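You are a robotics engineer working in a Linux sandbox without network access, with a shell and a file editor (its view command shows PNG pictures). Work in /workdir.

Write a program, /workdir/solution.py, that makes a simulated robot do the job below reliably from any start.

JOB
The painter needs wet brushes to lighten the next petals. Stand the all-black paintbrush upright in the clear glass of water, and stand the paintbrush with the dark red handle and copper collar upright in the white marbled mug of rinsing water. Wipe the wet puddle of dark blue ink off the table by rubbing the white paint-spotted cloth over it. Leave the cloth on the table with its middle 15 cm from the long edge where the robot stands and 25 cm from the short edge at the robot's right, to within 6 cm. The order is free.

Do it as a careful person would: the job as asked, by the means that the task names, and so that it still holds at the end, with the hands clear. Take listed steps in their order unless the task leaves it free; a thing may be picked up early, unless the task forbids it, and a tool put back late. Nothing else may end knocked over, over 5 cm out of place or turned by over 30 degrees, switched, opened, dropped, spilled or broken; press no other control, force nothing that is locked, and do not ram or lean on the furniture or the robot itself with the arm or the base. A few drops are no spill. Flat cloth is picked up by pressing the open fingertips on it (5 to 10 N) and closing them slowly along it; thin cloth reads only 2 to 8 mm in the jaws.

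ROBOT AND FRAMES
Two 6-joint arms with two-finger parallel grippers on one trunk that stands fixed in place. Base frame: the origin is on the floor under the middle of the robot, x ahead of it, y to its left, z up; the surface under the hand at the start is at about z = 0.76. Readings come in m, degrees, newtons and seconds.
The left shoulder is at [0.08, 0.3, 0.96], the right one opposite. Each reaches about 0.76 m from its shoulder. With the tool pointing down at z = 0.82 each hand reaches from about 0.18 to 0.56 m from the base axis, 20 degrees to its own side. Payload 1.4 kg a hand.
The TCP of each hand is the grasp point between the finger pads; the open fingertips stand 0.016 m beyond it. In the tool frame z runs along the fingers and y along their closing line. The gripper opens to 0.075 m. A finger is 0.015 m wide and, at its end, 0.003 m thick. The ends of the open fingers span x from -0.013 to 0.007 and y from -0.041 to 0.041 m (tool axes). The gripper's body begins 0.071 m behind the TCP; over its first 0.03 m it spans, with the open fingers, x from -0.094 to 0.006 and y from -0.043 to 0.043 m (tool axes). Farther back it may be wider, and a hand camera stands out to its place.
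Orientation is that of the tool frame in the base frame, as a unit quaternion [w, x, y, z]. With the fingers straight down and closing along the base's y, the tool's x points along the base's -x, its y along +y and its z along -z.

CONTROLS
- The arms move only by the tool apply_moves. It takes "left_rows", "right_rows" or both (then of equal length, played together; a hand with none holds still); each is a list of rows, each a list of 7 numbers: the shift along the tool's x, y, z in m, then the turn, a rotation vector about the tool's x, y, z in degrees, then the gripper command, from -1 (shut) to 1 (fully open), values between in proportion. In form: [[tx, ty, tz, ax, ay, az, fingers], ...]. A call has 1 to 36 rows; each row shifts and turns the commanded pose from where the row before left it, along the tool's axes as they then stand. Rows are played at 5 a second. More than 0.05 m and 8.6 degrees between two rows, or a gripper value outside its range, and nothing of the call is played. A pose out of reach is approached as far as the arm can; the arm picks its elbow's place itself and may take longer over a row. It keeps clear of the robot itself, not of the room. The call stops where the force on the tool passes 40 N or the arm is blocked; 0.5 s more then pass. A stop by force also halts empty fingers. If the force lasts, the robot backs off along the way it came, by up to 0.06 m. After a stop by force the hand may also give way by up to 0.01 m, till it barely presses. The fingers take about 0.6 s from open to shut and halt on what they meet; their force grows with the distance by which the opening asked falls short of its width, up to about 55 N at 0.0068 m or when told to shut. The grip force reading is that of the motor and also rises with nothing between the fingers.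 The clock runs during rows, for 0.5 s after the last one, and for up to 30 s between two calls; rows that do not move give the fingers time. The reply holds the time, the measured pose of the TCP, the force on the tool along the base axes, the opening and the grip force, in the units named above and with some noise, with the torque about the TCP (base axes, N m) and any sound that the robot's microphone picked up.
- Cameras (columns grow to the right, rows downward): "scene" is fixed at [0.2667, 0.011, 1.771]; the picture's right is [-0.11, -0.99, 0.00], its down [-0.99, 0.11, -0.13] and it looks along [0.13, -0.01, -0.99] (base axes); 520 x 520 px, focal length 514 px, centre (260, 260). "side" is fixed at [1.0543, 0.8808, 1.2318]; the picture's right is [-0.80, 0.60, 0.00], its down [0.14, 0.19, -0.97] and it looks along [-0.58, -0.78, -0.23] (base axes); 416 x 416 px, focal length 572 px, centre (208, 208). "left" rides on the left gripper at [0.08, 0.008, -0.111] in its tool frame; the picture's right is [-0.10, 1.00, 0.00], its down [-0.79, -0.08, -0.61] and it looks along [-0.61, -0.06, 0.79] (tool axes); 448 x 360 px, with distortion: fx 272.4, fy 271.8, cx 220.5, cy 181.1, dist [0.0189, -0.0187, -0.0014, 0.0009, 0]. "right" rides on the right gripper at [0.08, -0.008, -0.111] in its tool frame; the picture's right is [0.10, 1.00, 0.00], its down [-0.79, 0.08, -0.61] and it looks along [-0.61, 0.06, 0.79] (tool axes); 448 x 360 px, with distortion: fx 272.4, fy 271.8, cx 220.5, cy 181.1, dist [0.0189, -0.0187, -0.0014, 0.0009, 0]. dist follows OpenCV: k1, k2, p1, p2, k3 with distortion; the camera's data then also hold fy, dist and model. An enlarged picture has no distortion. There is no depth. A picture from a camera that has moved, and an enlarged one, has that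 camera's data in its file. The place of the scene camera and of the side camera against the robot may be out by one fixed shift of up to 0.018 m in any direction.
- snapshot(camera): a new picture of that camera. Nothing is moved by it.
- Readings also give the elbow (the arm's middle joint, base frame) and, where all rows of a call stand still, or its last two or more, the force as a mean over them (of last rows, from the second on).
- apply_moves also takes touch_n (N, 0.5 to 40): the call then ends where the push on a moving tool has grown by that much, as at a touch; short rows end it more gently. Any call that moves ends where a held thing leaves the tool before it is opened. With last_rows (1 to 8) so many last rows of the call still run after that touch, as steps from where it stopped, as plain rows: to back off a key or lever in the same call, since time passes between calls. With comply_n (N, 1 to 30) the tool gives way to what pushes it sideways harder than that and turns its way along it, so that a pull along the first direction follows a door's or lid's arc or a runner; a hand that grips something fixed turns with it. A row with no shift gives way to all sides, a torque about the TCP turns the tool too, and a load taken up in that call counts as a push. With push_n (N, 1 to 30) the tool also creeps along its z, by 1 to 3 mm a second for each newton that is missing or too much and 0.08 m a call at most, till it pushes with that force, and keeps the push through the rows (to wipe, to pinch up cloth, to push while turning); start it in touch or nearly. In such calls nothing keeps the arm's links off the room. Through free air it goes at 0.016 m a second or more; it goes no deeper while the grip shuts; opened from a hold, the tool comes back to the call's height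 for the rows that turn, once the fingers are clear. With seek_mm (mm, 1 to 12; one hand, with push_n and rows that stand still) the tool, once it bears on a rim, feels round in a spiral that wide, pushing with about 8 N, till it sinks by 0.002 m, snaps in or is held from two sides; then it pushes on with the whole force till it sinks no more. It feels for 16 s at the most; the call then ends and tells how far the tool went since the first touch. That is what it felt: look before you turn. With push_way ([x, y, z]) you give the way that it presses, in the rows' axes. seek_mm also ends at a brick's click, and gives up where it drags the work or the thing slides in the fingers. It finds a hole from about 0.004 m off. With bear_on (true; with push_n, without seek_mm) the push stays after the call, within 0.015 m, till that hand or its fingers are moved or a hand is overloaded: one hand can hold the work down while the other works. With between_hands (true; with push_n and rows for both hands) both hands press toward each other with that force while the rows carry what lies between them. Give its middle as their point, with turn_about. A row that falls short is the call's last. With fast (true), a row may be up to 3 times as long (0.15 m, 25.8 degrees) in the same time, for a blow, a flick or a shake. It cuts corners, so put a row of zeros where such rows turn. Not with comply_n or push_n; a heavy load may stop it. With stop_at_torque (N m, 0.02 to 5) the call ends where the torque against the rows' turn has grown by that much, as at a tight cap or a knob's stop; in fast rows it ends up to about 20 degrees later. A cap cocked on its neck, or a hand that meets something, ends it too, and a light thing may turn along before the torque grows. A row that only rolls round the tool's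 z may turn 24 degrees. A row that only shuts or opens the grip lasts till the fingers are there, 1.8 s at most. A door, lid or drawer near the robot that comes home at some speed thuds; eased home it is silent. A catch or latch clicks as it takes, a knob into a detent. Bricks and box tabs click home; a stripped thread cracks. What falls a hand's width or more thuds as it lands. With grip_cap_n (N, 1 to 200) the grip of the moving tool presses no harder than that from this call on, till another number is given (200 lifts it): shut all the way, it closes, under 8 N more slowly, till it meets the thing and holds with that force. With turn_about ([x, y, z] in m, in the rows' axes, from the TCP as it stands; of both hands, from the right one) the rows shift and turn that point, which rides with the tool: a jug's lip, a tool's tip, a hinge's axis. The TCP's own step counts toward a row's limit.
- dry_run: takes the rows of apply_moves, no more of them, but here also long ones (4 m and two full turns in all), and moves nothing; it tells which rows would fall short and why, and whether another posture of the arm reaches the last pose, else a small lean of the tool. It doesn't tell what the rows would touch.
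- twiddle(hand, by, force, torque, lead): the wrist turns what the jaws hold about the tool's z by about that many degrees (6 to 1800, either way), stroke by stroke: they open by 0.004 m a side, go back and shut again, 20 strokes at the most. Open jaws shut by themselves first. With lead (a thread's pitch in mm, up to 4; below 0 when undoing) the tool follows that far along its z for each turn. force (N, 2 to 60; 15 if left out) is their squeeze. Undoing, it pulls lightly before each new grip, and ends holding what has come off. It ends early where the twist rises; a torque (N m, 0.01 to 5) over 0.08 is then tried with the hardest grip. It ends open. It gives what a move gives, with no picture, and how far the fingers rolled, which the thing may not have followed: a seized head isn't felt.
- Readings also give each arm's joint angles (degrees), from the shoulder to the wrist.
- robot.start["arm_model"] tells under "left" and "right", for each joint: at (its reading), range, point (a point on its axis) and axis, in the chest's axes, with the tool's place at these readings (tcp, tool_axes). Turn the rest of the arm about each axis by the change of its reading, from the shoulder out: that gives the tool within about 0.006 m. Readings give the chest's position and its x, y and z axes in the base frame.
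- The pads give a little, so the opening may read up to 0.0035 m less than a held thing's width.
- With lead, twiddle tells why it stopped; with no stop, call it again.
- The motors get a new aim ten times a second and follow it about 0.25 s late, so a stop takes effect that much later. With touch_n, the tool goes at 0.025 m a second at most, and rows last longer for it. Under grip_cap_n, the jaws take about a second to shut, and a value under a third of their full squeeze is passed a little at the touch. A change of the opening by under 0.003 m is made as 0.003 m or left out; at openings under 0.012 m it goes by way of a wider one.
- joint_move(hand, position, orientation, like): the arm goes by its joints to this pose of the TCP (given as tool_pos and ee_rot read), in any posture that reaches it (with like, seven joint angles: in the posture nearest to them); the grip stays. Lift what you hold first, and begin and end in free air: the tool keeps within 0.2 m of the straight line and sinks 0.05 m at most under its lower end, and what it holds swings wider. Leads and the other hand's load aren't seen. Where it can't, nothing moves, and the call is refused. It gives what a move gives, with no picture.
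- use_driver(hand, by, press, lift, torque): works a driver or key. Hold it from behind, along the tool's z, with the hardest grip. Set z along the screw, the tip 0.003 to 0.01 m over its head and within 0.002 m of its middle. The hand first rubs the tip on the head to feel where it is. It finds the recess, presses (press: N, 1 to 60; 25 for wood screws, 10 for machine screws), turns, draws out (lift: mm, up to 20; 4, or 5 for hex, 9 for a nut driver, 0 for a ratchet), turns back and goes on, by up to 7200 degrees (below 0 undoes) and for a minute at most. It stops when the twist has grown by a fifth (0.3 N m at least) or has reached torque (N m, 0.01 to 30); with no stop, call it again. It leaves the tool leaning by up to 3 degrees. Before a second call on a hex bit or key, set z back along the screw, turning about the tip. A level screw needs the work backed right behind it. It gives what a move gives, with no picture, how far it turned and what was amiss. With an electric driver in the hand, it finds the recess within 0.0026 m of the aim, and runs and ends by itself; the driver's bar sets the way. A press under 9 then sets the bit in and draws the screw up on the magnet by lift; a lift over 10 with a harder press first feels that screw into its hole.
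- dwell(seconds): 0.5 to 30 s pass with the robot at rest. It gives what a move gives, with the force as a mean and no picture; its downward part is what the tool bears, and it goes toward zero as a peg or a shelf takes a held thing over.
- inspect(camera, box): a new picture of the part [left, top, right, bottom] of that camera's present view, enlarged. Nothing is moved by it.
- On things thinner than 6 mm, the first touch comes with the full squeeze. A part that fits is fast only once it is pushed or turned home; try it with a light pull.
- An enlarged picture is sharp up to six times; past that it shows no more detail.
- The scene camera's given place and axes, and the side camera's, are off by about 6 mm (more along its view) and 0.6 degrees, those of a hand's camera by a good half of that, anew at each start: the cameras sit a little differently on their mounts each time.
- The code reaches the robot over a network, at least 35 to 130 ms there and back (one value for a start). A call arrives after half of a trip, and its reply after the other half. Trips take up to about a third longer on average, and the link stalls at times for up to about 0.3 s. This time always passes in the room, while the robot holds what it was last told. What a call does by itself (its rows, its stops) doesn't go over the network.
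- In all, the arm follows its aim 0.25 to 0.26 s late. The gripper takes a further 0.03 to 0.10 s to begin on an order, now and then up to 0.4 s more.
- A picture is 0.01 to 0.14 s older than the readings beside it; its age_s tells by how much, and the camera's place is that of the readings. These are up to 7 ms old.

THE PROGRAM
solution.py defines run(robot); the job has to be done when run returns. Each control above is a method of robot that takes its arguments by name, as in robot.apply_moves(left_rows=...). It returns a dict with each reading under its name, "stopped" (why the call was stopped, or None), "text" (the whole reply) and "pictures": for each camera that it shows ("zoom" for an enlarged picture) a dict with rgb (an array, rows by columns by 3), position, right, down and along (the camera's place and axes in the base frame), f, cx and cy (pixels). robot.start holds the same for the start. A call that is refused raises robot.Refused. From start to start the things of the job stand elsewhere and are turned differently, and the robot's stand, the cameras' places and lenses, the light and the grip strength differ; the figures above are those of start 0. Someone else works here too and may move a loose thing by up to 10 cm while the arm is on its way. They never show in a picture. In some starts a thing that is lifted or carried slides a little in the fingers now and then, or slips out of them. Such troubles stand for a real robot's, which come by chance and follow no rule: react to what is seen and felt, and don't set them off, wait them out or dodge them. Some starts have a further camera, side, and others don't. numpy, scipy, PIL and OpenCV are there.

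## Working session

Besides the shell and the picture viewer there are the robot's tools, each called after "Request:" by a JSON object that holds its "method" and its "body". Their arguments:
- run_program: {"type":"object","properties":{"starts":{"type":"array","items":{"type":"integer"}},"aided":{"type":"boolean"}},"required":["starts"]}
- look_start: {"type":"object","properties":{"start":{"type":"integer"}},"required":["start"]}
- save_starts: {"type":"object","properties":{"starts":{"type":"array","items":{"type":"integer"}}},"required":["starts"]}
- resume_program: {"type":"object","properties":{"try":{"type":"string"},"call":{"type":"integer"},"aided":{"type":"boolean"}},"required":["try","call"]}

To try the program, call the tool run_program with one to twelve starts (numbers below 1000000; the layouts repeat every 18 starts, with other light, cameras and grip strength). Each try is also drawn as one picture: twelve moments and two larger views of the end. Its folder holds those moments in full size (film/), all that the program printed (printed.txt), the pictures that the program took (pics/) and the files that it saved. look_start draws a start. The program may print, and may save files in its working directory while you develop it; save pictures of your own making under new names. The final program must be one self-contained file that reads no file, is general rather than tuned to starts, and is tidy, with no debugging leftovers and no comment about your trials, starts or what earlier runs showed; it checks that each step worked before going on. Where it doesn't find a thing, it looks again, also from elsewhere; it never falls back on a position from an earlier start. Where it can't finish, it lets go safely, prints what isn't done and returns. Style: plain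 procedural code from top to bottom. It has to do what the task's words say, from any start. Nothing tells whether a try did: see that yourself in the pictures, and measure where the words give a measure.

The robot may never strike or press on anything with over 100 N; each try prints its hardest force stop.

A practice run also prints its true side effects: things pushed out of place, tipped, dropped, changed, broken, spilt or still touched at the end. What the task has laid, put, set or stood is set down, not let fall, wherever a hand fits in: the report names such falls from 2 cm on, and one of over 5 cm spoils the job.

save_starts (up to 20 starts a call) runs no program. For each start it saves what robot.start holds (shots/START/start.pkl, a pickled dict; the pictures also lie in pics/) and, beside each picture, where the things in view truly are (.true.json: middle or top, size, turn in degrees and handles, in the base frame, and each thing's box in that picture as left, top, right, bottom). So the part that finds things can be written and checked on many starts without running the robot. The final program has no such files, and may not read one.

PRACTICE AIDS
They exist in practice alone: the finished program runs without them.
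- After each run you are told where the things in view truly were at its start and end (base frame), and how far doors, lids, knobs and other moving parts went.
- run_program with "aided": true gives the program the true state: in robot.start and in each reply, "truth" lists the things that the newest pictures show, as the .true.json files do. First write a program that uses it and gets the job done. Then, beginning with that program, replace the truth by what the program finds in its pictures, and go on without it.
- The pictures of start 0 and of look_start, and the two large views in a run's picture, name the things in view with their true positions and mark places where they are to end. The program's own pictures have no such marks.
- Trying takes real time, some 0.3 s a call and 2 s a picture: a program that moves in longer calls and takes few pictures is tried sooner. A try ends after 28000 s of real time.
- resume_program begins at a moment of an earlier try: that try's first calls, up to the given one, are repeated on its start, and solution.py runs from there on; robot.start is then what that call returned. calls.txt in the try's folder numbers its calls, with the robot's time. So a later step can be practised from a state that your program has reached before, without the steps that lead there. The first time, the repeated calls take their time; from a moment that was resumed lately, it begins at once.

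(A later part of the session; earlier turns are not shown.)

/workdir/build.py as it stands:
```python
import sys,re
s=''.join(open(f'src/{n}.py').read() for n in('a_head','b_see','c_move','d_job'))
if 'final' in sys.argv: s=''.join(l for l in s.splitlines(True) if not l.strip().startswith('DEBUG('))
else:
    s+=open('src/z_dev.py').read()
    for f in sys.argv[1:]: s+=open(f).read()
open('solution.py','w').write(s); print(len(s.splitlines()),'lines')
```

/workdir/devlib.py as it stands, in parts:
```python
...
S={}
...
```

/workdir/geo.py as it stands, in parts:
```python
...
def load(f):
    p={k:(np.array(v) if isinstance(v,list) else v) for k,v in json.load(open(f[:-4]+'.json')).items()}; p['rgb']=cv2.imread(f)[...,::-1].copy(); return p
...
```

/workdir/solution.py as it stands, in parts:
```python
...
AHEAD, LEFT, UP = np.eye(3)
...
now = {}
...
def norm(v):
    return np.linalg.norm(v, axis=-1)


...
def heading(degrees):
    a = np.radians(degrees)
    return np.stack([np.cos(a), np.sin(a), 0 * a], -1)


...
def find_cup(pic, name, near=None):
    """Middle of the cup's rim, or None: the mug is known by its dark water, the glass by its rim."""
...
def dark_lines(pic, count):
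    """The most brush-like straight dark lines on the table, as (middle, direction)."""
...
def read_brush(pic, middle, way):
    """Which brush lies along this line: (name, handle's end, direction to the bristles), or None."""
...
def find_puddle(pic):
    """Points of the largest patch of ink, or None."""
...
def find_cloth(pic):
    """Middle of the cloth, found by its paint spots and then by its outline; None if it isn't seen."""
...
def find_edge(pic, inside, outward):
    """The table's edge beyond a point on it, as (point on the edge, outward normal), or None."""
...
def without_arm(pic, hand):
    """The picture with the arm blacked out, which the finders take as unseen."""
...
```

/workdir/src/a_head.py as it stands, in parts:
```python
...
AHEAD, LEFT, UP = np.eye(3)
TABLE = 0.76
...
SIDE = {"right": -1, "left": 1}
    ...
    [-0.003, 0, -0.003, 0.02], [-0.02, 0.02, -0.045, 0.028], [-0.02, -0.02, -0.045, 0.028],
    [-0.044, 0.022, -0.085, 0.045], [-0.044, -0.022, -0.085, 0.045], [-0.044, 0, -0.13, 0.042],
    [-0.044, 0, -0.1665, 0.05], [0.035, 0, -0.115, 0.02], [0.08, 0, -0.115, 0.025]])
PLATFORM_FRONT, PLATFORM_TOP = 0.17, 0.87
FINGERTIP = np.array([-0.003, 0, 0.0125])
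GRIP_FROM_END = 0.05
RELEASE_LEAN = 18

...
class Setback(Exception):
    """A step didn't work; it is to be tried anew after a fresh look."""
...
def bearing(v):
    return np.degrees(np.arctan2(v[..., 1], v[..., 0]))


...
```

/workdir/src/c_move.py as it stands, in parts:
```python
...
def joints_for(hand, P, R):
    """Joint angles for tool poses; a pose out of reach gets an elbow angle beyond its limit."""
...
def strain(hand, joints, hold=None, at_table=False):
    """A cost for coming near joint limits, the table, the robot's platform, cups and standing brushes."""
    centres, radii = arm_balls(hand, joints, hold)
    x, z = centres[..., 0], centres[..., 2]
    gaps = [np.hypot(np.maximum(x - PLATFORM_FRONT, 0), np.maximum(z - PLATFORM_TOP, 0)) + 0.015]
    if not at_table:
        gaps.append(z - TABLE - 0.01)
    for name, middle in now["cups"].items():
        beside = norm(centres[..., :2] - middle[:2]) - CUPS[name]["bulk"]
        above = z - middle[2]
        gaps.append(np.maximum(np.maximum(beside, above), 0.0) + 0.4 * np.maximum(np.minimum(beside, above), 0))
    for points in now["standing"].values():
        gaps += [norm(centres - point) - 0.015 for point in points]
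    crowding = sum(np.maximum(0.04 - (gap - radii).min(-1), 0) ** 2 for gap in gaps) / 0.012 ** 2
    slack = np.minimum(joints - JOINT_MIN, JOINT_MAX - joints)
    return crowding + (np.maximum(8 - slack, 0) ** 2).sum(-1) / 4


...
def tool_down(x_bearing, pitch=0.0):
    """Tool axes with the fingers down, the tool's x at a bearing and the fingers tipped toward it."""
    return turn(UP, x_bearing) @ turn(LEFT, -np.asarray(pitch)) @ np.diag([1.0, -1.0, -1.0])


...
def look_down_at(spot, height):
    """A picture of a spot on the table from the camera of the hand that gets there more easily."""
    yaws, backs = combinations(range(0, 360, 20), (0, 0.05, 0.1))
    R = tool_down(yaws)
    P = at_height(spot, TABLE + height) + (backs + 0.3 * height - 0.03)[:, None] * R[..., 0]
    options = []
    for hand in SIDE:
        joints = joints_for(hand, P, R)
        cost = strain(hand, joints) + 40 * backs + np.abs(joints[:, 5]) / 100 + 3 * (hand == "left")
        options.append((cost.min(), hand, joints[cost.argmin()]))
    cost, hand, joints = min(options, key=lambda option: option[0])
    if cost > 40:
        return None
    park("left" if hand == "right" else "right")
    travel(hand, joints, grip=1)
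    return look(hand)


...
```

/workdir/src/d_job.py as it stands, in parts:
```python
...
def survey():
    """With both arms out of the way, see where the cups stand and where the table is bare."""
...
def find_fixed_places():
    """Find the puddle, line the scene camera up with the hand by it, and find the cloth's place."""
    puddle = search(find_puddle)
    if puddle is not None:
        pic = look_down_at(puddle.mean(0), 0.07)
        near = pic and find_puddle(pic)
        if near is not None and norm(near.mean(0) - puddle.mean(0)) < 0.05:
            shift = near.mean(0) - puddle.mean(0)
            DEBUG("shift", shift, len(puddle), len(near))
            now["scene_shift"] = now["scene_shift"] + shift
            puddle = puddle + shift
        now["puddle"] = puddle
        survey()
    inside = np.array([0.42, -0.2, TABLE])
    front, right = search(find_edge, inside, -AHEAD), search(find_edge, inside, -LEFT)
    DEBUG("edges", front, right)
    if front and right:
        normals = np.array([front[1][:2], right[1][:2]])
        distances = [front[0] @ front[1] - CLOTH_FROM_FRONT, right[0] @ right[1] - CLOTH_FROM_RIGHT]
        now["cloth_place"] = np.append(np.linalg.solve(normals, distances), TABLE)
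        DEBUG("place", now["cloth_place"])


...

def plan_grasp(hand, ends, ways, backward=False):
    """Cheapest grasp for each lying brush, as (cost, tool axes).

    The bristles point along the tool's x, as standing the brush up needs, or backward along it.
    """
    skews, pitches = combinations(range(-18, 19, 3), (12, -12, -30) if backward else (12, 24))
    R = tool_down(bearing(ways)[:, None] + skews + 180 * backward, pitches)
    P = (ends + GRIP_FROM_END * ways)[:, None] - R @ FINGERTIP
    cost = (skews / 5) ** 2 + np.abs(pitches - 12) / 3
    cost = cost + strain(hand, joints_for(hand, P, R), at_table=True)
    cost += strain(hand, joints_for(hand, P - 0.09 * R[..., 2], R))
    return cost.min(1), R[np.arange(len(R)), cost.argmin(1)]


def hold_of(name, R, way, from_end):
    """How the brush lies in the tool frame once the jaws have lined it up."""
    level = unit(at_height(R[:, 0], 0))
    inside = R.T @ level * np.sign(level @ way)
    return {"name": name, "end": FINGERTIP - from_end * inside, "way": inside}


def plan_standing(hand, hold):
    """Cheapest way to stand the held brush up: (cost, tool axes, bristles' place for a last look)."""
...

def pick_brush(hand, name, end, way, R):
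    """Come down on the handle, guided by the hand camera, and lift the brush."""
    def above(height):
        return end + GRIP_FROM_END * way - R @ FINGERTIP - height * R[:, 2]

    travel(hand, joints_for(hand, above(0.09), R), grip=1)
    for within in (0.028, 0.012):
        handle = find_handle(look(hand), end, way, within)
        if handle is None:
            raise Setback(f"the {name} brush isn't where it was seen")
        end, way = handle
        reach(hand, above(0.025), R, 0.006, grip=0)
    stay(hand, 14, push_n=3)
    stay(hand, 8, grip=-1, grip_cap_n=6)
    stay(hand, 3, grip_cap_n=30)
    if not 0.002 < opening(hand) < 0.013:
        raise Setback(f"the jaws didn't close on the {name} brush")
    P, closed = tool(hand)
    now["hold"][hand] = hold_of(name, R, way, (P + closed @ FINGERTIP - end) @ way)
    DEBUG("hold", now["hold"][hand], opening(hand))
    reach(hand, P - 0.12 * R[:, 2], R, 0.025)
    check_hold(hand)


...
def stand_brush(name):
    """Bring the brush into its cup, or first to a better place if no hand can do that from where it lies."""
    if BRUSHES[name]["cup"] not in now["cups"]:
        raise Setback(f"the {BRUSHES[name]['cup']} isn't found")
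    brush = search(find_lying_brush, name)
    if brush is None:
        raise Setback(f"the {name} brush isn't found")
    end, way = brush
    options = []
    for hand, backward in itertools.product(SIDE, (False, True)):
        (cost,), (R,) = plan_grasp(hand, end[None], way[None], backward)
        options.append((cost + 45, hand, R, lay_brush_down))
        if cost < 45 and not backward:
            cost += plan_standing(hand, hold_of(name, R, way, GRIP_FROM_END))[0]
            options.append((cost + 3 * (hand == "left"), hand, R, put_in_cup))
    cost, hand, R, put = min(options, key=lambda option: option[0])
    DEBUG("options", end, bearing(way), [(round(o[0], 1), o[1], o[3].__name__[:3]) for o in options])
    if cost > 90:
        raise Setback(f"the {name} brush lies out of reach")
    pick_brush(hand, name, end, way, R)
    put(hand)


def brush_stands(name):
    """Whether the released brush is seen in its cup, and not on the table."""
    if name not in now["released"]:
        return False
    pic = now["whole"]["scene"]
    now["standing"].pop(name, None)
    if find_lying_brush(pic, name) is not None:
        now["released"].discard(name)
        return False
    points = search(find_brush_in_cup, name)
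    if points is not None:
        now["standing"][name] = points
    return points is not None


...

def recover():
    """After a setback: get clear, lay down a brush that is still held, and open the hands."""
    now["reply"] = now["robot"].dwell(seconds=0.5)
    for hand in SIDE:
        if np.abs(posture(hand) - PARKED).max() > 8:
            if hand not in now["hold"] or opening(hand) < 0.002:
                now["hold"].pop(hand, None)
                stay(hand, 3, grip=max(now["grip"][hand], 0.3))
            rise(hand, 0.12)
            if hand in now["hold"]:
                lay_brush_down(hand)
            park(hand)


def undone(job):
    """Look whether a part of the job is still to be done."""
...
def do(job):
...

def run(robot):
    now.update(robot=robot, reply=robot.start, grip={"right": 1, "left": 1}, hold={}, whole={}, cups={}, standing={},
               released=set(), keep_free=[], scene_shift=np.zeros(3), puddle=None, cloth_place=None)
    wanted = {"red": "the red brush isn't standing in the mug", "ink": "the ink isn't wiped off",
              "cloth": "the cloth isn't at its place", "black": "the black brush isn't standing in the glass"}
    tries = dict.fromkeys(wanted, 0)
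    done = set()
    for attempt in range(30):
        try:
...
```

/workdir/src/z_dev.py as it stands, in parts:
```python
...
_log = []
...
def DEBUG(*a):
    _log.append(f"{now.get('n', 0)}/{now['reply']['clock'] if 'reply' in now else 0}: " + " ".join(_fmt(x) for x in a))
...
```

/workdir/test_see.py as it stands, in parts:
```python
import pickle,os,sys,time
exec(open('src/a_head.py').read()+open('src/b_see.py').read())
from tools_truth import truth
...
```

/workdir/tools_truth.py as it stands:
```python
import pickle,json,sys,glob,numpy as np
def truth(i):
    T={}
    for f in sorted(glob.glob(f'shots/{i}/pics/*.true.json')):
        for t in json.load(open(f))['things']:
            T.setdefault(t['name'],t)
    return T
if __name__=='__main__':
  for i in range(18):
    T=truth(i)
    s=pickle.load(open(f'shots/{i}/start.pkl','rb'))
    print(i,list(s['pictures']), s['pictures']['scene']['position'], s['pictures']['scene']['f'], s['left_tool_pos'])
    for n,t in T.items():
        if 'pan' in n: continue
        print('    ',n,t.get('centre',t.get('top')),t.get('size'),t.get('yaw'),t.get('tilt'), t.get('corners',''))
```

View /workdir/tmp/m.png

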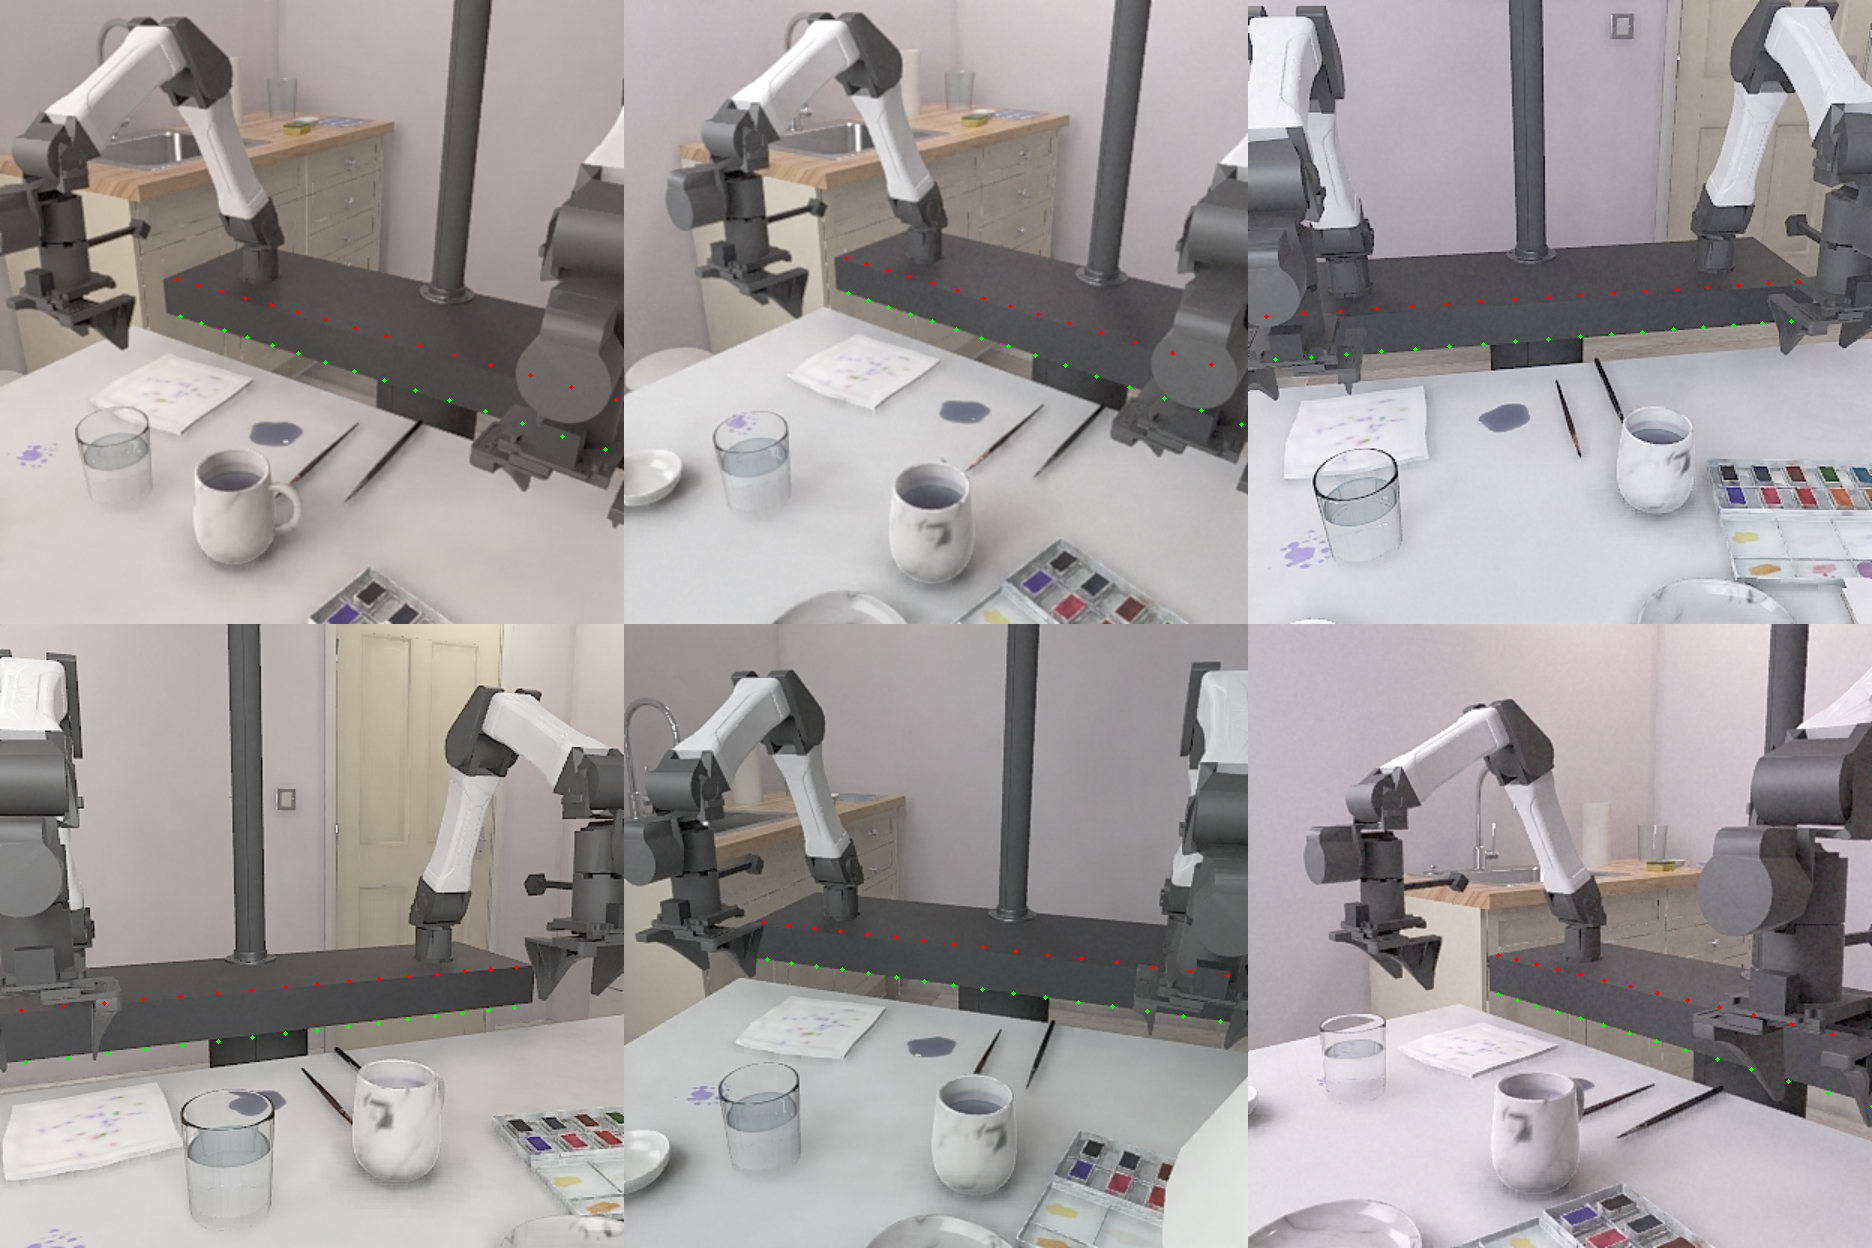

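```bash
cd /workdir && python3 - <<'E'
s=open('src/a_head.py').read()
s=s.replace('''    [-0.044, 0.022, -0.085, 0.045], [-0.044, -0.022, -0.085, 0.045], [-0.044, 0, -0.13, 0.042],
    [-0.044, 0, -0.1665, 0.05], [0.035, 0, -0.115, 0.02], [0.08, 0, -0.115, 0.025]])
PLATFORM_FRONT, PLATFORM_TOP = 0.17, 0.87''','''    [-0.02, 0.025, -0.088, 0.033], [-0.02, -0.025, -0.088, 0.033], [-0.07, 0.025, -0.088, 0.033],
    [-0.07, -0.025, -0.088, 0.033], [-0.044, 0, -0.13, 0.04], [-0.05, 0, -0.175, 0.05],
    [0.035, 0, -0.115, 0.02], [0.08, 0, -0.115, 0.025]])
PLATFORM_FRONT, PLATFORM_TOP = 0.16, 0.87''').replace("GRIP_FROM_END = 0.05\n",'''# Ways to take a brush: distance from the handle's end, and how far the fingers tip toward the tool's x.
USUAL_GRASP = (0.05, 12)
GRASPS = [(from_end, pitch) for from_end in (0.05, 0.065, 0.08) for pitch in (24, 12, 0, -12, -28)]
''')
open('src/a_head.py','w').write(s)
s=open('src/c_move.py').read()
s=s.replace("np.maximum(z - PLATFORM_TOP, 0)) + 0.015]","np.maximum(z - PLATFORM_TOP, 0))]").replace("0) ** 2 for gap in gaps) / 0.012 ** 2","0) ** 3 for gap in gaps) / 0.0125 ** 3")
s=s.replace("gaps.append(z - TABLE - 0.01)","gaps.append(z - TABLE - 0.005)")
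open('src/c_move.py','w').write(s)
s=open('src/d_job.py').read()
a=s.index('def plan_grasp'); b=s.index('def hold_of')
s=s[:a]+'''def plan_grasp(hand, ends, ways, grasp=USUAL_GRASP, backward=False):
    """Cost and tool axes of the cheapest turn of the hand for taking each lying brush.

    The bristles point along the tool's x, as standing the brush up needs, or backward along it.
    """
    from_end, pitch = grasp
    skews = np.arange(-18, 19, 3)
    R = tool_down(bearing(ways)[:, None] + skews + 180 * backward, pitch)
    P = (ends + from_end * ways)[:, None] - R @ FINGERTIP
    cost = (skews / 5) ** 2 + abs(pitch - USUAL_GRASP[1]) / 4 + 100 * (from_end - USUAL_GRASP[0])
    cost = cost + strain(hand, joints_for(hand, P, R), at_table=True)
    cost += strain(hand, joints_for(hand, P - 0.09 * R[..., 2], R))
    return cost.min(1), R[np.arange(len(R)), cost.argmin(1)]


'''+s[b:]
s=s.replace("def pick_brush(hand, name, end, way, R):","def pick_brush(hand, name, end, way, R, from_end):").replace("return end + GRIP_FROM_END * way - R","return end + from_end * way - R")
a=s.index('    end, way = brush\n    options'); b=s.index('def brush_stands')
s=s[:a]+'''    end, way = brush
    cost, hand, R, from_end, put = plan_pick(name, end, way)
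    if cost > 110:
        raise Setback(f"the {name} brush lies out of reach")
    pick_brush(hand, name, end, way, R, from_end)
    put(hand)


'''+s[b:]
s=s.replace('def pick_brush(','''def plan_pick(name, end, way):
    """Cheapest way to take the brush: (cost, hand, tool axes, grip's distance from the end, what follows)."""
    grasps = []
    for hand, grasp, backward in itertools.product(SIDE, GRASPS, (False, True)):
        (cost,), (R,) = plan_grasp(hand, end[None], way[None], grasp, backward)
        grasps.append((cost + 4 * (hand == "left"), hand, R, grasp[0], backward))
    grasps.sort(key=lambda option: option[0])
    best = (grasps[0][0] + 45, *grasps[0][1:4], lay_brush_down)
    for cost, hand, R, from_end, backward in grasps:
        if cost < best[0] and not backward:
            cost += plan_standing(hand, hold_of(name, R, way, from_end))[0]
            if cost < best[0]:
                best = (cost, hand, R, from_end, put_in_cup)
    DEBUG("pick plan", name, end, bearing(way), grasps[0][0], best[0], best[1], bearing(best[2][:, 0]), np.degrees(np.arcsin(best[2][2, 0])), best[3], best[4].__name__)
    return best


def pick_brush(''')
open('src/d_job.py','w').write(s)
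s=open('test_plan.py').read()
a=s.index("        for hand in SIDE:\n            t=time")
s=s[:a]+'''        t=time.time(); S._log.clear(); c,hand,R,fe,put=plan_pick(name,end,AHEAD); l=S._log[-1]; plan_standing(hand,hold_of(name,R,AHEAD,fe))
        print(i,l[15:],S._log[-1][19:],round(time.time()-t,1))
'''
open('test_plan.py','w').write(s)
E
python3 build.py; python3 test_plan.py | tail -36
```

```text
1121 lines
0 red [0.282 0 0.764] 0 5.79 16.8 right -12 12 0.05 put_in_cup right 9.19 1.8 30 -35 270 0.12 0.519 0.04928 0.8
0 black [0.232 0.07 0.764] 0 0.649 10.4 right -6 0 0.065 put_in_cup right 1.75 1.28 30 -90 0 0.085 0.69 0.04112 0.4
1 red [0.282 0 0.764] 0 0.215 16.2 right -12 12 0.05 put_in_cup right 8.58 1.8 15 -35 270 0.12 0.76 0.03625 0.6
1 black [0.232 0.07 0.764] 0 0.649 10.3 right -6 0 0.065 put_in_cup right 1.63 1.28 45 -90 30 0.085 0.771 0.05932 0.3
2 red [0.333 0.05 0.764] 0 3.54 19.2 right -12 12 0.05 put_in_cup right 9.37 2.58 15 -35 240 0.12 0.482 0.06944 0.5
2 black [0.282 0.12 0.764] 0 1.44 2.74 right -6 12 0.05 put_in_cup right 0.02768 1.28 0 -90 270 0.085 0.695 0.03801 0.1
3 red [0.282 0 0.764] 0 0.215 18.2 right -12 12 0.05 put_in_cup right 9.97 2.4 -30 90 150 0.16 0.608 0.06069 0.8
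3 black [0.232 0.07 0.764] 0 0.649 13 right -3 12 0.065 put_in_cup right 2.55 1.8 0 -90 0 0.12 0.655 0.03787 0.4
4 red [0.282 0.1 0.764] 0 1.44 13.7 right -6 12 0.05 put_in_cup right 10.5 1.8 30 -65 270 0.12 0.544 0.05595 0.5
4 black [0.232 0.17 0.764] 0 3.37 9.77 right 0 0 0.05 put_in_cup right 1.62 1.28 45 -90 60 0.085 0.605 0.05324 0.2
5 red [0.233 0 0.764] 0 0.824 25.3 right -9 0 0.05 put_in_cup right 11.3 1.8 15 -35 330 0.12 0.665 0.05715 0.7
5 black [0.182 0.07 0.764] 0 3.09 33.1 right -9 -12 0.08 put_in_cup right 15.2 1.28 30 -35 0 0.085 0.669 0.04314 0.3
6 red [0.233 0.05 0.764] 0 0 23.8 right -6 0 0.05 put_in_cup right 12.4 2.4 -15 -35 330 0.16 0.501 0.06045 0.8
6 black [0.182 0.12 0.764] 0 7 25.7 right -6 -12 0.08 put_in_cup right 10.2 1.28 -15 0 270 0.085 0.515 0.03594 0.3
7 red [0.282 0.1 0.764] 0 1.44 16.2 right -6 12 0.05 put_in_cup right 12.4 2.37 15 -35 270 0.12 0.487 0.07708 0.6
7 black [0.232 0.17 0.764] 0 3.37 9.55 right 0 0 0.05 put_in_cup right 0.875 1.8 15 -90 210 0.12 0.613 0.03796 0.3
8 red [0.282 0.05 0.764] 0 3 14.4 right -9 12 0.05 put_in_cup right 8.75 2.4 -30 65 210 0.16 0.549 0.06304 0.6
8 black [0.232 0.12 0.764] 0 3.69 10.6 right -6 0 0.065 put_in_cup right 3.29 1.28 30 -90 0 0.085 0.569 0.03613 0.4
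9 red [0.282 0.05 0.764] 0 3 13.7 right -9 12 0.05 put_in_cup right 8.71 1.8 0 -35 240 0.12 0.689 0.06517 0.6
9 black [0.232 0.12 0.764] 0 3.69 9.62 right -3 0 0.05 put_in_cup right 1.33 1.28 30 -90 30 0.085 0.699 0.0462 0.4
10 red [0.333 0.05 0.764] 0 3.54 19.7 right -12 12 0.05 put_in_cup right 9.79 2.71 -15 90 150 0.12 0.479 0.04839 0.5
10 black [0.282 0.12 0.764] 0 1.44 5.3 right -6 12 0.05 put_in_cup right 2.58 1.28 45 -90 60 0.085 0.525 0.05933 0.2
11 red [0.333 0.05 0.764] 0 3.54 23.1 right -12 12 0.05 put_in_cup right 13.4 2.4 0 -65 210 0.16 0.501 0.04581 0.7
11 black [0.282 0.12 0.764] 0 1.44 3.47 right -6 12 0.05 put_in_cup right 0.75 1.28 30 -90 210 0.085 0.614 0.04247 0.2
12 red [0.282 0.05 0.764] 0 3.24 13.3 right -9 12 0.05 put_in_cup right 8.08 1.97 15 -35 300 0.12 0.496 0.08021 0.4
12 black [0.232 0.12 0.764] 0 3.69 8.67 right -3 0 0.05 put_in_cup right 0.375 1.28 15 -90 300 0.085 0.704 0.05093 0.3
13 red [0.282 0 0.764] 0 3.34 18.3 right -12 12 0.05 put_in_cup right 10.7 1.8 30 -35 270 0.12 0.507 0.05889 0.8
13 black [0.232 0.07 0.764] 0 0.649 10.1 right -6 0 0.065 put_in_cup right 1.38 1.28 15 -90 300 0.085 0.747 0.05518 0.4
14 red [0.282 0.05 0.764] 0 3 14.9 right -9 12 0.05 put_in_cup right 9.25 2.4 -30 65 150 0.16 0.55 0.03987 0.6
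14 black [0.232 0.12 0.764] 0 3.69 9.42 right -6 0 0.065 put_in_cup right 2.13 1.28 45 -90 210 0.085 0.608 0.04237 0.4
15 red [0.233 0 0.764] 0 0.101 24.3 right -9 0 0.05 put_in_cup right 10.4 1.8 15 -35 240 0.12 0.607 0.05516 0.8
15 black [0.182 0.07 0.764] 0 3.09 29.2 right -9 -12 0.08 put_in_cup right 10.8 1.8 30 0 30 0.12 0.694 0.03732 0.2
16 red [0.282 0.05 0.764] 0 3 14.1 right -9 12 0.05 put_in_cup right 9.08 1.8 15 -35 240 0.12 0.551 0.07219 0.6
16 black [0.232 0.12 0.764] 0 3.69 9.28 right -6 0 0.065 put_in_cup right 1.99 1.28 30 -90 300 0.085 0.67 0.03782 0.4
17 red [0.333 0.05 0.764] 0 3.54 18.6 right -12 12 0.05 put_in_cup right 8.96 2.4 -15 65 150 0.16 0.617 0.03628 0.5
17 black [0.282 0.12 0.764] 0 1.44 11.5 right -6 12 0.05 put_in_cup right 5.67 4.37 30 -90 0 0.12 0.44 0.06821 0.4
```

```bash
cd /workdir && python3 - <<'E'
s=open('src/d_job.py').read()
a=s.index('def run(robot)')
s=s[:a]+'''def next_job(done, tries):
    """The first part that is still to be done; when none is, the finished ones are looked at once more."""
    for job in sorted(JOBS, key=lambda job: job in done):
        if not undone(job):
            done.add(job)
        else:
            done.discard(job)
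            if tries[job] < 6:
                return job
    return None


def run(robot):
    now.update(robot=robot, reply=robot.start, grip={"right": 1, "left": 1}, hold={}, whole={}, cups={}, standing={},
               released=set(), keep_free=[], scene_shift=np.zeros(3), puddle=None, cloth_place=None)
    tries, done = dict.fromkeys(JOBS, 0), set()
    for attempt in range(30):
        try:
            recover()
            survey()
            if attempt == 0:
                find_fixed_places()
            job = next_job(done, tries)
            if job is None:
                break
            tries[job] += 1
            DEBUG("JOB", job)
            do(job)
        except (Setback, robot.Refused) as trouble:
            print(trouble)
    for job in JOBS:
        if job not in done:
            print("Not done:", JOBS[job])
'''
s=s.replace('''        now["puddle"] = puddle
        survey()''','''        now["puddle"] = puddle
        now["keep_free"].append(puddle.mean(0))
        survey()''').replace('''        DEBUG("place"''','''        now["keep_free"].append(now["cloth_place"])
        DEBUG("place"''').replace('''def recover():''','''JOBS = {
    "red": "standing the red brush in the mug",
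    "ink": "wiping the ink off the table",
    "cloth": "leaving the cloth at its place",
    "black": "standing the black brush in the glass",
}


def recover():''')
open('src/d_job.py','w').write(s)
E
python3 build.py
cat > test_see.py <<'E'
import pickle,os,sys,time
from solution import *
import solution as S
from tools_truth import truth
np.set_printoptions(precision=3,suppress=True,linewidth=200)
ids=sorted(int(d) for d in os.listdir('shots'))
what=sys.argv[1]
if len(sys.argv)>2: ids=eval(sys.argv[2])
rows=[]
for i in ids:
    s=pickle.load(open(f'shots/{i}/start.pkl','rb')); p=s['pictures']['scene']; T={**truth(i%18),**truth(i)}
    now['reply']=s
    for h in SIDE: p=without_arm(p,h)
    mug=np.array(T['marbled mug']['centre']); mug-=0.016*heading(T['marbled mug']['yaw'])
    S._log.clear(); g=find_cup(p,'glass'); off=(g-T['water glass']['centre'])[:2]; gs=float(S._log[-1].split()[-1])
    cl=np.array(T['blotting cloth']['centre'])
    mm=lambda v:np.round(np.asarray(v)[:2]*1000).astype(int)
    if what=='cups':
        m=find_cup(p,'mug'); ms=float(S._log[-1].split()[-1]); e=np.full(2,9.) if m is None else (m-mug)[:2]-off
        rows.append([ms,gs,np.linalg.norm(off),*e])
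        if ms<0.7 or gs<0.55 or np.linalg.norm(off)>0.03 or np.linalg.norm(e)>0.007: print(i,mm(off),round(ms,2),mm(e),round(gs,2))
    if what=='brush':
        L=dark_lines(p,6); S._log.clear(); R=[read_brush(p,*l) for l in L]; ok=0
        for r in R:
            if r is None: continue
            t=T['black round brush' if r[0]=='black' else 'dark red round brush']; e=(r[1]-t['centre']+[t['size'][2]/2,0,0])[:2]-off
            if np.linalg.norm(e)<0.012 and r[2][0]>0.99: ok+=1
            else: print(i,'wrong',r,mm(e))
        if ok!=2: print(i,'found',ok,'\n'.join(S._log))
        rows.append([len(L),ok])
    if what=='rest':
        pu=find_puddle(p); c=find_cloth(p)
        ep=np.full(2,9.) if pu is None else (pu.mean(0)-cl)[:2]-off-[-0.005,0.187]
        ec=np.full(2,9.) if c is None else (c-cl)[:2]-off
        ins=np.array([0.42,-0.2,TABLE])
        e1=find_edge(p,ins,-AHEAD); e2=find_edge(p,ins,-LEFT)
        d1=9 if e1 is None else e1[0][0]-off[0]-(cl[0]-0.133); d2=0 if e2 is None else e2[0][1]-off[1]-(cl[1]-0.228)
        rows.append([*ep,*ec,d1,d2,0 if pu is None else len(pu)])
        if np.abs(ep).max()>0.01 or np.abs(ec).max()>0.015 or abs(d1)>0.012 or abs(d2)>0.012: print(i,'puddle',mm(ep),'cloth',mm(ec),'edges',mm([d1,d2]))
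rows=np.array(rows); print(rows.min(0),np.median(rows,0),rows.max(0))
E
(python3 test_see.py cups; python3 test_see.py rest) > tmp/a.txt 2>&1 & python3 test_see.py brush > tmp/b.txt 2>&1; wait; cat tmp/a.txt; cut -c1-170 tmp/b.txt | tail -50
```

```text
1133 lines
3 [2 8] 0.87 [-44 510] 0.86
5 [  4 -11] 0.91 [9 0] 0.82
8 [14 -1] 0.86 [6 6] 0.87
9 [ 8 -2] 0.78 [8 1] 0.87
15 [ 11 -11] 0.89 [8 0] 0.62
16 [0 5] 0.9 [8 0] 0.85
18 [-6  0] 0.84 [7 0] 0.77
19 [-8 12] 0.87 [7 3] 0.84
21 [-4  0] 0.9 [10 -2] 0.77
22 [-1 -4] 0.89 [7 2] 0.84
27 [-4 -4] 0.85 [-22 383] 0.76
28 [13  8] 0.86 [8 5] 0.83
29 [13 -2] 0.86 [ 7 -4] 0.83
30 [ 8 -4] 0.92 [5 5] 0.83
33 [-1 -5] 0.93 [4 6] 0.62
35 [0 8] 0.89 [ 7 -2] 0.73
36 [ -8 -10] 0.92 [ 7 -2] 0.83
37 [ 2 -4] 0.89 [-71 421] 0.69
38 [ -4 -18] 0.92 [7 4] 0.78
40 [ 7 -8] 0.93 [7 2] 0.79
44 [4 7] 0.96 [-50 426] 0.76
45 [ 8 -6] 0.88 [ 36 369] 0.85
47 [ 3 10] 0.82 [ 7 -4] 0.84
50 [-8 -5] 0.91 [7 3] 0.72
52 [6 3] 0.95 [ 18 426] 0.84
53 [-4  2] 0.97 [-69 396] 0.82
57 [-10 -12] 0.86 [8 0] 0.83
10067 [ 0 -1] 0.9 [9 2] 0.87
30069 [-6  2] 0.8 [-222 -455] 0.81
40070 [-8 12] 0.87 [9 4] 0.78
60072 [ 5 10] 0.89 [100 272] 0.88
70073 [-4  6] 0.88 [7 0] 0.76
80074 [5 0] 0.87 [8 1] 0.82
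100076 [  8 -13] 0.88 [5 5] 0.83
900077 [-4 -7] 0.93 [ 81 454] 0.78
[ 0.72   0.594  0.001 -0.222 -0.455] [0.911 0.821 0.01  0.005 0.001] [0.991 0.901 0.023 0.1   0.51 ]
2 puddle [6 6] cloth [0 2] edges [ 2 36]
3 puddle [5 2] cloth [-6 17] edges [2 0]
8 puddle [3 6] cloth [-9 31] edges [  0 195]
9 puddle [5 5] cloth [-2  1] edges [ 0 18]
10 puddle [4 3] cloth [-5 15] edges [-1 -4]
15 puddle [5 5] cloth [ 0 -1] edges [ 1 21]
17 puddle [4 1] cloth [-3 24] edges [2 0]
18 puddle [7 2] cloth [-6 31] edges [4 0]
27 puddle [5 4] cloth [-5 15] edges [0 0]
33 puddle [4 6] cloth [-6 16] edges [ 1 -3]
37 puddle [4 6] cloth [305 449] edges [0 0]
8065 puddle [3 3] cloth [-9 19] edges [0 0]
50071 puddle [ 0 -2] cloth [-4 -6] edges [ -2 -12]
100076 puddle [3 6] cloth [-11  19] edges [-2 -3]
900077 puddle [4 6] cloth [-5 28] edges [0 0]
[ -0.001  -0.002  -0.011  -0.006  -0.006  -0.012 688.   ] [  0.004   0.004  -0.004   0.001   0.      0.    746.   ] [  0.008   0.008   0.305   0.449   0.006   0.195 781.   ]
0/0.0: line [0.626 0.244 0.764] 0.206 0.02899 0.823 (-0.002356 0.002222) 0.01 (0.009667 0.007889) 0.0006466
0/0.0: line [0.282 -0.29 0.764] 0.165 0 0.577 (0.0001944 0.006502) 0.005 (0.002167 0.005111) 0.004876
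40 found 1 0/0.0: line [0.33 0.169 0.764] 0.21 1 0.947 (0.009944 0.01909) 0.008 (0.004889 0.002611) 0.01316
0/0.0: line [0.38 0.0975 0.764] 0.195 0.536 0.964 (0.03297 0.169) 0.005 (0.003556 0.002778) 0.04386
0/0.0: line [0.278 -0.176 0.764] 0.168 0 0.638 (0.01428 0.01315) 0.006 (0.003611 0.003167) 0.01411
0/0.0: line [0.364 -0.0915 0.764] 0.167 0.05952 0.543 (0.01465 0.01129) 0.001 (0.001556 0.001278) 0.01325
41 found 1 0/0.0: line [0.278 0.071 0.764] 0.206 0.879 0.938 (-0.0006525 0.01177) 0.008 (0.0075 0.002167) 0.002304
0/0.0: line [0.326 5.202e-18 0.764] 0.196 0.503 0.936 (0.0331 0.198) 0.005 (0.003222 0.0025) 0.04829
0/0.0: line [0.57 0.232 0.764] 0.215 0.03704 0.866 (0.003467 0.02262) 0.01 (0.008889 0.012) 0.01221
0/0.0: line [0.232 -0.276 0.764] 0.169 0 0.676 (0.002211 0.001372) 0.008 (0.0035 0.005556) 0.002183
0/0.0: line [0.316 -0.19 0.764] 0.169 0 0.595 (0.006596 0.009218) 0.002 (0.002167 0.0008889) 0.009135
0/0.0: line [0.656 0.182 0.764] 0.166 0.329 0.599 (0.01165 -0.000239) 0.003 (0.002556 0.009333) -0.0002152
46 found 1 0/0.0: line [0.372 0.129 0.764] 0.201 0.317 0.907 (-0.004168 0.002731) 0.008 (0.008 0.002167) -0.002911
0/0.0: line [0.424 0.059 0.764] 0.192 0.886 0.912 (0.00858 0.116) 0.005 (0.003222 0.002333) 0.02791
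0/0.0: line [0.408 -0.128 0.764] 0.167 0 0.559 (0.001598 -0.002339) 0.002 (0.001778 0.001333) -0.0007827
47 found 1 0/0.0: line [0.376 0.13 0.764] 0.202 0.99 0.944 (0.01972 0.01925) 0.008 (0.007222 0.002111) 0.02033
0/0.0: line [0.43 0.0595 0.764] 0.191 1 0.946 (0.03842 0.105) 0.005 (0.003722 0.002111) 0.05183
0/0.0: line [0.33 -0.214 0.764] 0.161 0.03086 0.59 (0.02633 0.02167) 0.002 (0.001556 0.002167) 0.02458
49 found 1 0/0.0: line [0.336 0.065 0.764] 0.205 0.908 0.952 (-0.001004 0.008267) 0.008 (0.007278 0.002333) -0.0002897
0/0.0: line [0.388 -0.0055 0.764] 0.194 0.395 0.959 (0.01706 0.146) 0.005 (0.003667 0.002833) 0.02882
0/0.0: line [0.627 0.22 0.764] 0.2 0.02488 0.863 (-0.006037 0.00396) 0.011 (0.01139 0.01039) -0.001551
0/0.0: line [0.714 0.182 0.764] 0.192 0.29 0.657 (-0.002905 -0.01252) 0.004 (0.002833 0.008389) -0.01058
0/0.0: line [0.29 -0.292 0.764] 0.168 0.005917 0.616 (0.00262 0.001821) 0.004 (0.002111 0.006111) 0.002202
0/0.0: line [0.36 -0.196 0.764] 0.169 0.01176 0.621 (0.005369 0.002693) 0.002 (0.002333 0.001778) 0.004212
3060 found 1 0/0.0: line [0.328 0.0765 0.764] 0.206 0.865 0.923 (0.009685 0.0188) 0.008 (0.007611 0.001833) 0.01081
0/0.0: line [0.378 0.0055 0.764] 0.196 0.457 0.937 (0.03853 0.161) 0.005 (0.003667 0.002222) 0.04829
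0/0.0: line [0.623 0.246 0.764] 0.197 0.04545 0.848 (0.007877 0.01709) 0.009 (0.01039 0.008389) 0.01129
0/0.0: line [0.282 -0.28 0.764] 0.165 0.01205 0.573 (0.01428 0.01111) 0.003 (0.0005556 0.005) 0.01228
0/0.0: line [0.702 0.166 0.764] 0.176 0.333 0.606 (0.009169 0.004152) 0.003 (0.001222 0.007667) 0.00585
0/0.0: line [0.366 -0.184 0.764] 0.168 0.0355 0.586 (0.01622 0.01251) 0.002 (0.002167 0.001444) 0.01378
5062 found 1 0/0.0: line [0.32 0.172 0.764] 0.205 1 0.912 (0.004799 0.01582) 0.008 (0.007333 0.001889) 0.005441
0/0.0: line [0.37 0.1 0.764] 0.194 0.467 0.925 (0.03133 0.164) 0.006 (0.0035 0.002667) 0.04441
0/0.0: line [0.268 -0.168 0.764] 0.168 0.005917 0.641 (0.007249 -9.022e-05) 0.006 (0.002611 0.005611) 0.004395
0/0.0: line [0.694 0.268 0.764] 0.179 0.333 0.588 (-0.003752 -0.02515) 0.002 (0.002778 0.002778) -0.01985
6063 found 1 0/0.0: line [0.28 0.063 0.764] 0.205 0.155 0.898 (0.003852 0.01512) 0.008 (0.0075 0.002111) 0.005567
0/0.0: line [0.33 -0.008 0.764] 0.192 1 0.901 (0.02379 0.11) 0.005 (0.003222 0.002389) 0.03899
0/0.0: line [0.566 0.202 0.764] 0.167 0.02976 0.842 (0.006577 0.009452) 0.009 (0.0085 0.0095) 0.006456
0/0.0: line [0.661 0.204 0.764] 0.163 0.372 0.623 (-0.009373 0.02414) 0.003 (0.0002778 0.007056) -0.005961
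9066 found 1 0/0.0: line [0.336 0.133 0.764] 0.202 1 0.932 (0.02394 0.02563) 0.007 (0.006833 0.002222) 0.02365
0/0.0: line [0.384 0.063 0.764] 0.191 0.625 0.936 (0.04107 0.178) 0.005 (0.003056 0.002389) 0.05394
0/0.0: line [0.622 0.28 0.764] 0.173 0.005747 0.821 (0.01573 0.03882) 0.011 (0.01078 0.0115) 0.01748
0/0.0: line [0.802 0.378 0.764] 0.175 0.977 0.491 (-0.003054 -0.003842) 0 (0 0.001) -0.004271
50071 wrong ('black', array([0.231, 0.069, 0.764]), array([1.   , 0.017, 0.   ])) [-11  -5]
50071 found 0 0/0.0: line [0.324 0.0705 0.764] 0.204 0.99 0.919 (-0.001901 0.0114) 0.007 (0.006667 0.002167) 0.0001278
0/0.0: line [0.374 0.0004998 0.764] 0.193 0.423 0.923 (0.009422 0.156) 0.005 (0.002778 0.002722) 0.0246
0/0.0: line [0.609 0.198 0.764] 0.175 0.02273 0.814 (-0.01038 0.01054) 0.01 (0.008722 0.01156) -0.001423
0/0.0: line [0.284 -0.288 0.764] 0.165 0 0.581 (-0.002534 0.001325) 0.005 (0.001167 0.0035) 0.0001724
90075 found 1 0/0.0: line [0.322 0.0705 0.764] 0.201 0.248 0.915 (-0.005802 -0.0004092) 0.008 (0.007722 0.002444) -0.005434
0/0.0: line [0.374 0.0004998 0.764] 0.19 0.618 0.906 (-0.002334 0.07693) 0.005 (0.003222 0.002444) 0.0153
[3 0] [6. 2.] [6 2]
```

Request:
{"method": "run_program", "body": {"starts": [0,5], "aided": true}}

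```text
start 0: the program ran to its end; ended at 205 s after 119 calls; force stops 0; side effects: none; picture: runs/010_start0/film.png
truly, at the start (base frame, m): black round brush middle [0.326, 0.07, 0.764], turned -90.0 degrees; water glass middle [0.592, -0.152, 0.806], turned -117.0 degrees; dark red round brush middle [0.371, 0.0, 0.764], turned -90.0 degrees; marbled mug middle [0.533, 0.047, 0.807], turned -2.0 degrees; blotting cloth middle [0.363, -0.272, 0.763], its own corners [[0.271, -0.193, 0.763], [0.284, -0.36, 0.763], [0.45, -0.349, 0.766], [0.438, -0.183, 0.763]], 100% lying open; white table top [0.725, 0.25, 0.76], turned -90.0 degrees; sap green paint pan middle [0.558, 0.276, 0.766], turned -101.0 degrees; burnt sienna paint pan middle [0.551, 0.238, 0.766], turned -101.0 degrees; turquoise paint pan middle [0.566, 0.314, 0.766], turned -101.0 degrees; blue grey paint pan middle [0.544, 0.2, 0.766], turned -101.0 degrees; ultramarine paint pan middle [0.573, 0.351, 0.766], turned -101.0 degrees; folding palette middle [0.574, 0.253, 0.766], turned -101.0 degrees; lamp black paint pan middle [0.537, 0.162, 0.766], turned -101.0 degrees; orange paint pan middle [0.597, 0.269, 0.766], turned -101.0 degrees; scarlet paint pan middle [0.59, 0.231, 0.766], turned -101.0 degrees; yellow ochre paint pan middle [0.604, 0.306, 0.766], turned -101.0 degrees
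truly, at the end (base frame, m): black round brush middle [0.618, -0.177, 0.859], turned 131.0 degrees; water glass middle [0.592, -0.152, 0.806], turned -117.0 degrees; dark red round brush middle [0.543, 0.057, 0.852], turned 136.0 degrees; marbled mug middle [0.533, 0.047, 0.807], turned -2.0 degrees; blotting cloth middle [0.385, -0.249, 0.768], its own corners [[0.285, -0.192, 0.763], [0.313, -0.297, 0.763], [0.469, -0.326, 0.767], [0.439, -0.173, 0.763]], 75% lying open; white table top [0.725, 0.25, 0.76], turned -90.0 degrees; eraser middle [0.58, 0.52, 0.766], turned -20.0 degrees
truly, parts that move: brush tuft turns from 0 (shut) to 75 (open) degrees: -0 at the start, -9.4 to 42.6 on the way, -9.4 at the end; brush tuft turns from 0 (shut) to 75 (open) degrees: 0 at the start, 0 to 0 on the way, 0 at the end; brush tuft turns from 0 (shut) to 75 (open) degrees: -0 at the start, -0 to -0 on the way, -0 at the end; brush tuft turns from 0 (shut) to 75 (open) degrees: 0 at the start, 0 to 0 on the way, 0 at the end; brush tuft turns from 0 (shut) to 75 (open) degrees: 0 at the start, 0 to 0 on the way, 0 at the end; brush tuft turns from 0 (shut) to 75 (open) degrees: -0.1 at the start, -0.1 to -0.1 on the way, -0.1 at the end; brush tuft turns from 0 (shut) to 75 (open) degrees: -0.1 at the start, -0.1 to -0.1 on the way, -0.1 at the end; brush tuft turns from 0 (shut) to 75 (open) degrees: -0.1 at the start, -0.1 to -0.1 on the way, -0.1 at the end

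start 5: the program ran to its end; ended at 682 s after 306 calls; force stops 0; side effects: none; picture: runs/010_start5/film.png
truly, at the start (base frame, m): black round brush middle [0.276, 0.07, 0.764], turned -90.0 degrees; water glass middle [0.51, -0.159, 0.806], turned -172.0 degrees; dark red round brush middle [0.321, 0.0, 0.764], turned -90.0 degrees; marbled mug middle [0.493, 0.022, 0.807], turned 112.0 degrees; blotting cloth middle [0.313, -0.272, 0.763], its own corners [[0.221, -0.193, 0.763], [0.234, -0.36, 0.763], [0.4, -0.349, 0.766], [0.388, -0.183, 0.763]], 100% lying open; white table top [0.675, 0.25, 0.76], turned -90.0 degrees; sap green paint pan middle [0.508, 0.276, 0.766], turned -101.0 degrees; turquoise paint pan middle [0.516, 0.314, 0.766], turned -101.0 degrees; burnt sienna paint pan middle [0.501, 0.238, 0.766], turned -101.0 degrees; ultramarine paint pan middle [0.523, 0.351, 0.766], turned -101.0 degrees; folding palette middle [0.524, 0.253, 0.766], turned -101.0 degrees; blue grey paint pan middle [0.494, 0.2, 0.766], turned -101.0 degrees; orange paint pan middle [0.547, 0.269, 0.766], turned -101.0 degrees; yellow ochre paint pan middle [0.554, 0.306, 0.766], turned -101.0 degrees; scarlet paint pan middle [0.54, 0.231, 0.766], turned -101.0 degrees; lamp black paint pan middle [0.487, 0.162, 0.766], turned -101.0 degrees
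truly, at the end (base frame, m): black round brush middle [0.276, 0.07, 0.764], turned -90.0 degrees; water glass middle [0.51, -0.159, 0.806], turned -172.0 degrees; dark red round brush middle [0.388, 0.025, 0.764], turned 63.0 degrees; marbled mug middle [0.493, 0.022, 0.807], turned 112.0 degrees; blotting cloth middle [0.325, -0.247, 0.77], its own corners [[0.252, -0.16, 0.768], [0.273, -0.321, 0.763], [0.402, -0.327, 0.765], [0.374, -0.165, 0.763]], 72% lying open; white table top [0.675, 0.25, 0.76], turned -90.0 degrees; eraser middle [0.53, 0.52, 0.766], turned -20.0 degrees
truly, parts that move: brush tuft turns from 0 (shut) to 75 (open) degrees: 0 at the start, -0.7 to 0 on the way, -0 at the end; brush tuft turns from 0 (shut) to 75 (open) degrees: 0 at the start, 0 to 0 on the way, 0 at the end; brush tuft turns from 0 (shut) to 75 (open) degrees: -0 at the start, -0 to -0 on the way, -0 at the end; brush tuft turns from 0 (shut) to 75 (open) degrees: 0 at the start, 0 to 0 on the way, 0 at the end; brush tuft turns from 0 (shut) to 75 (open) degrees: 0 at the start, 0 to 0 on the way, 0 at the end; brush tuft turns from 0 (shut) to 75 (open) degrees: -0 at the start, -0 to -0 on the way, -0 at the end; brush tuft turns from 0 (shut) to 75 (open) degrees: -0 at the start, -0 to -0 on the way, -0 at the end; brush tuft turns from 0 (shut) to 75 (open) degrees: -0.1 at the start, -0.1 to -0.1 on the way, -0.1 at the end
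the mug isn't where it was seen
the mug isn't where it was seen
the mug isn't where it was seen
the mug isn't where it was seen
the mug isn't where it was seen
the mug isn't where it was seen
the cloth can't be used from where it lies
the cloth can't be used from where it lies
the cloth can't be used from where it lies
the cloth can't be used from where it lies
the cloth can't be used from where it lies
the cloth can't be used from where it lies
the black brush isn't where it was seen
the black brush isn't where it was seen
the black brush isn't where it was seen
the black brush isn't where it was seen
the black brush isn't where it was seen
the black brush isn't where it was seen
Not done: standing the red brush in the mug
Not done: leaving the cloth at its place
Not done: standing the black brush in the glass
```

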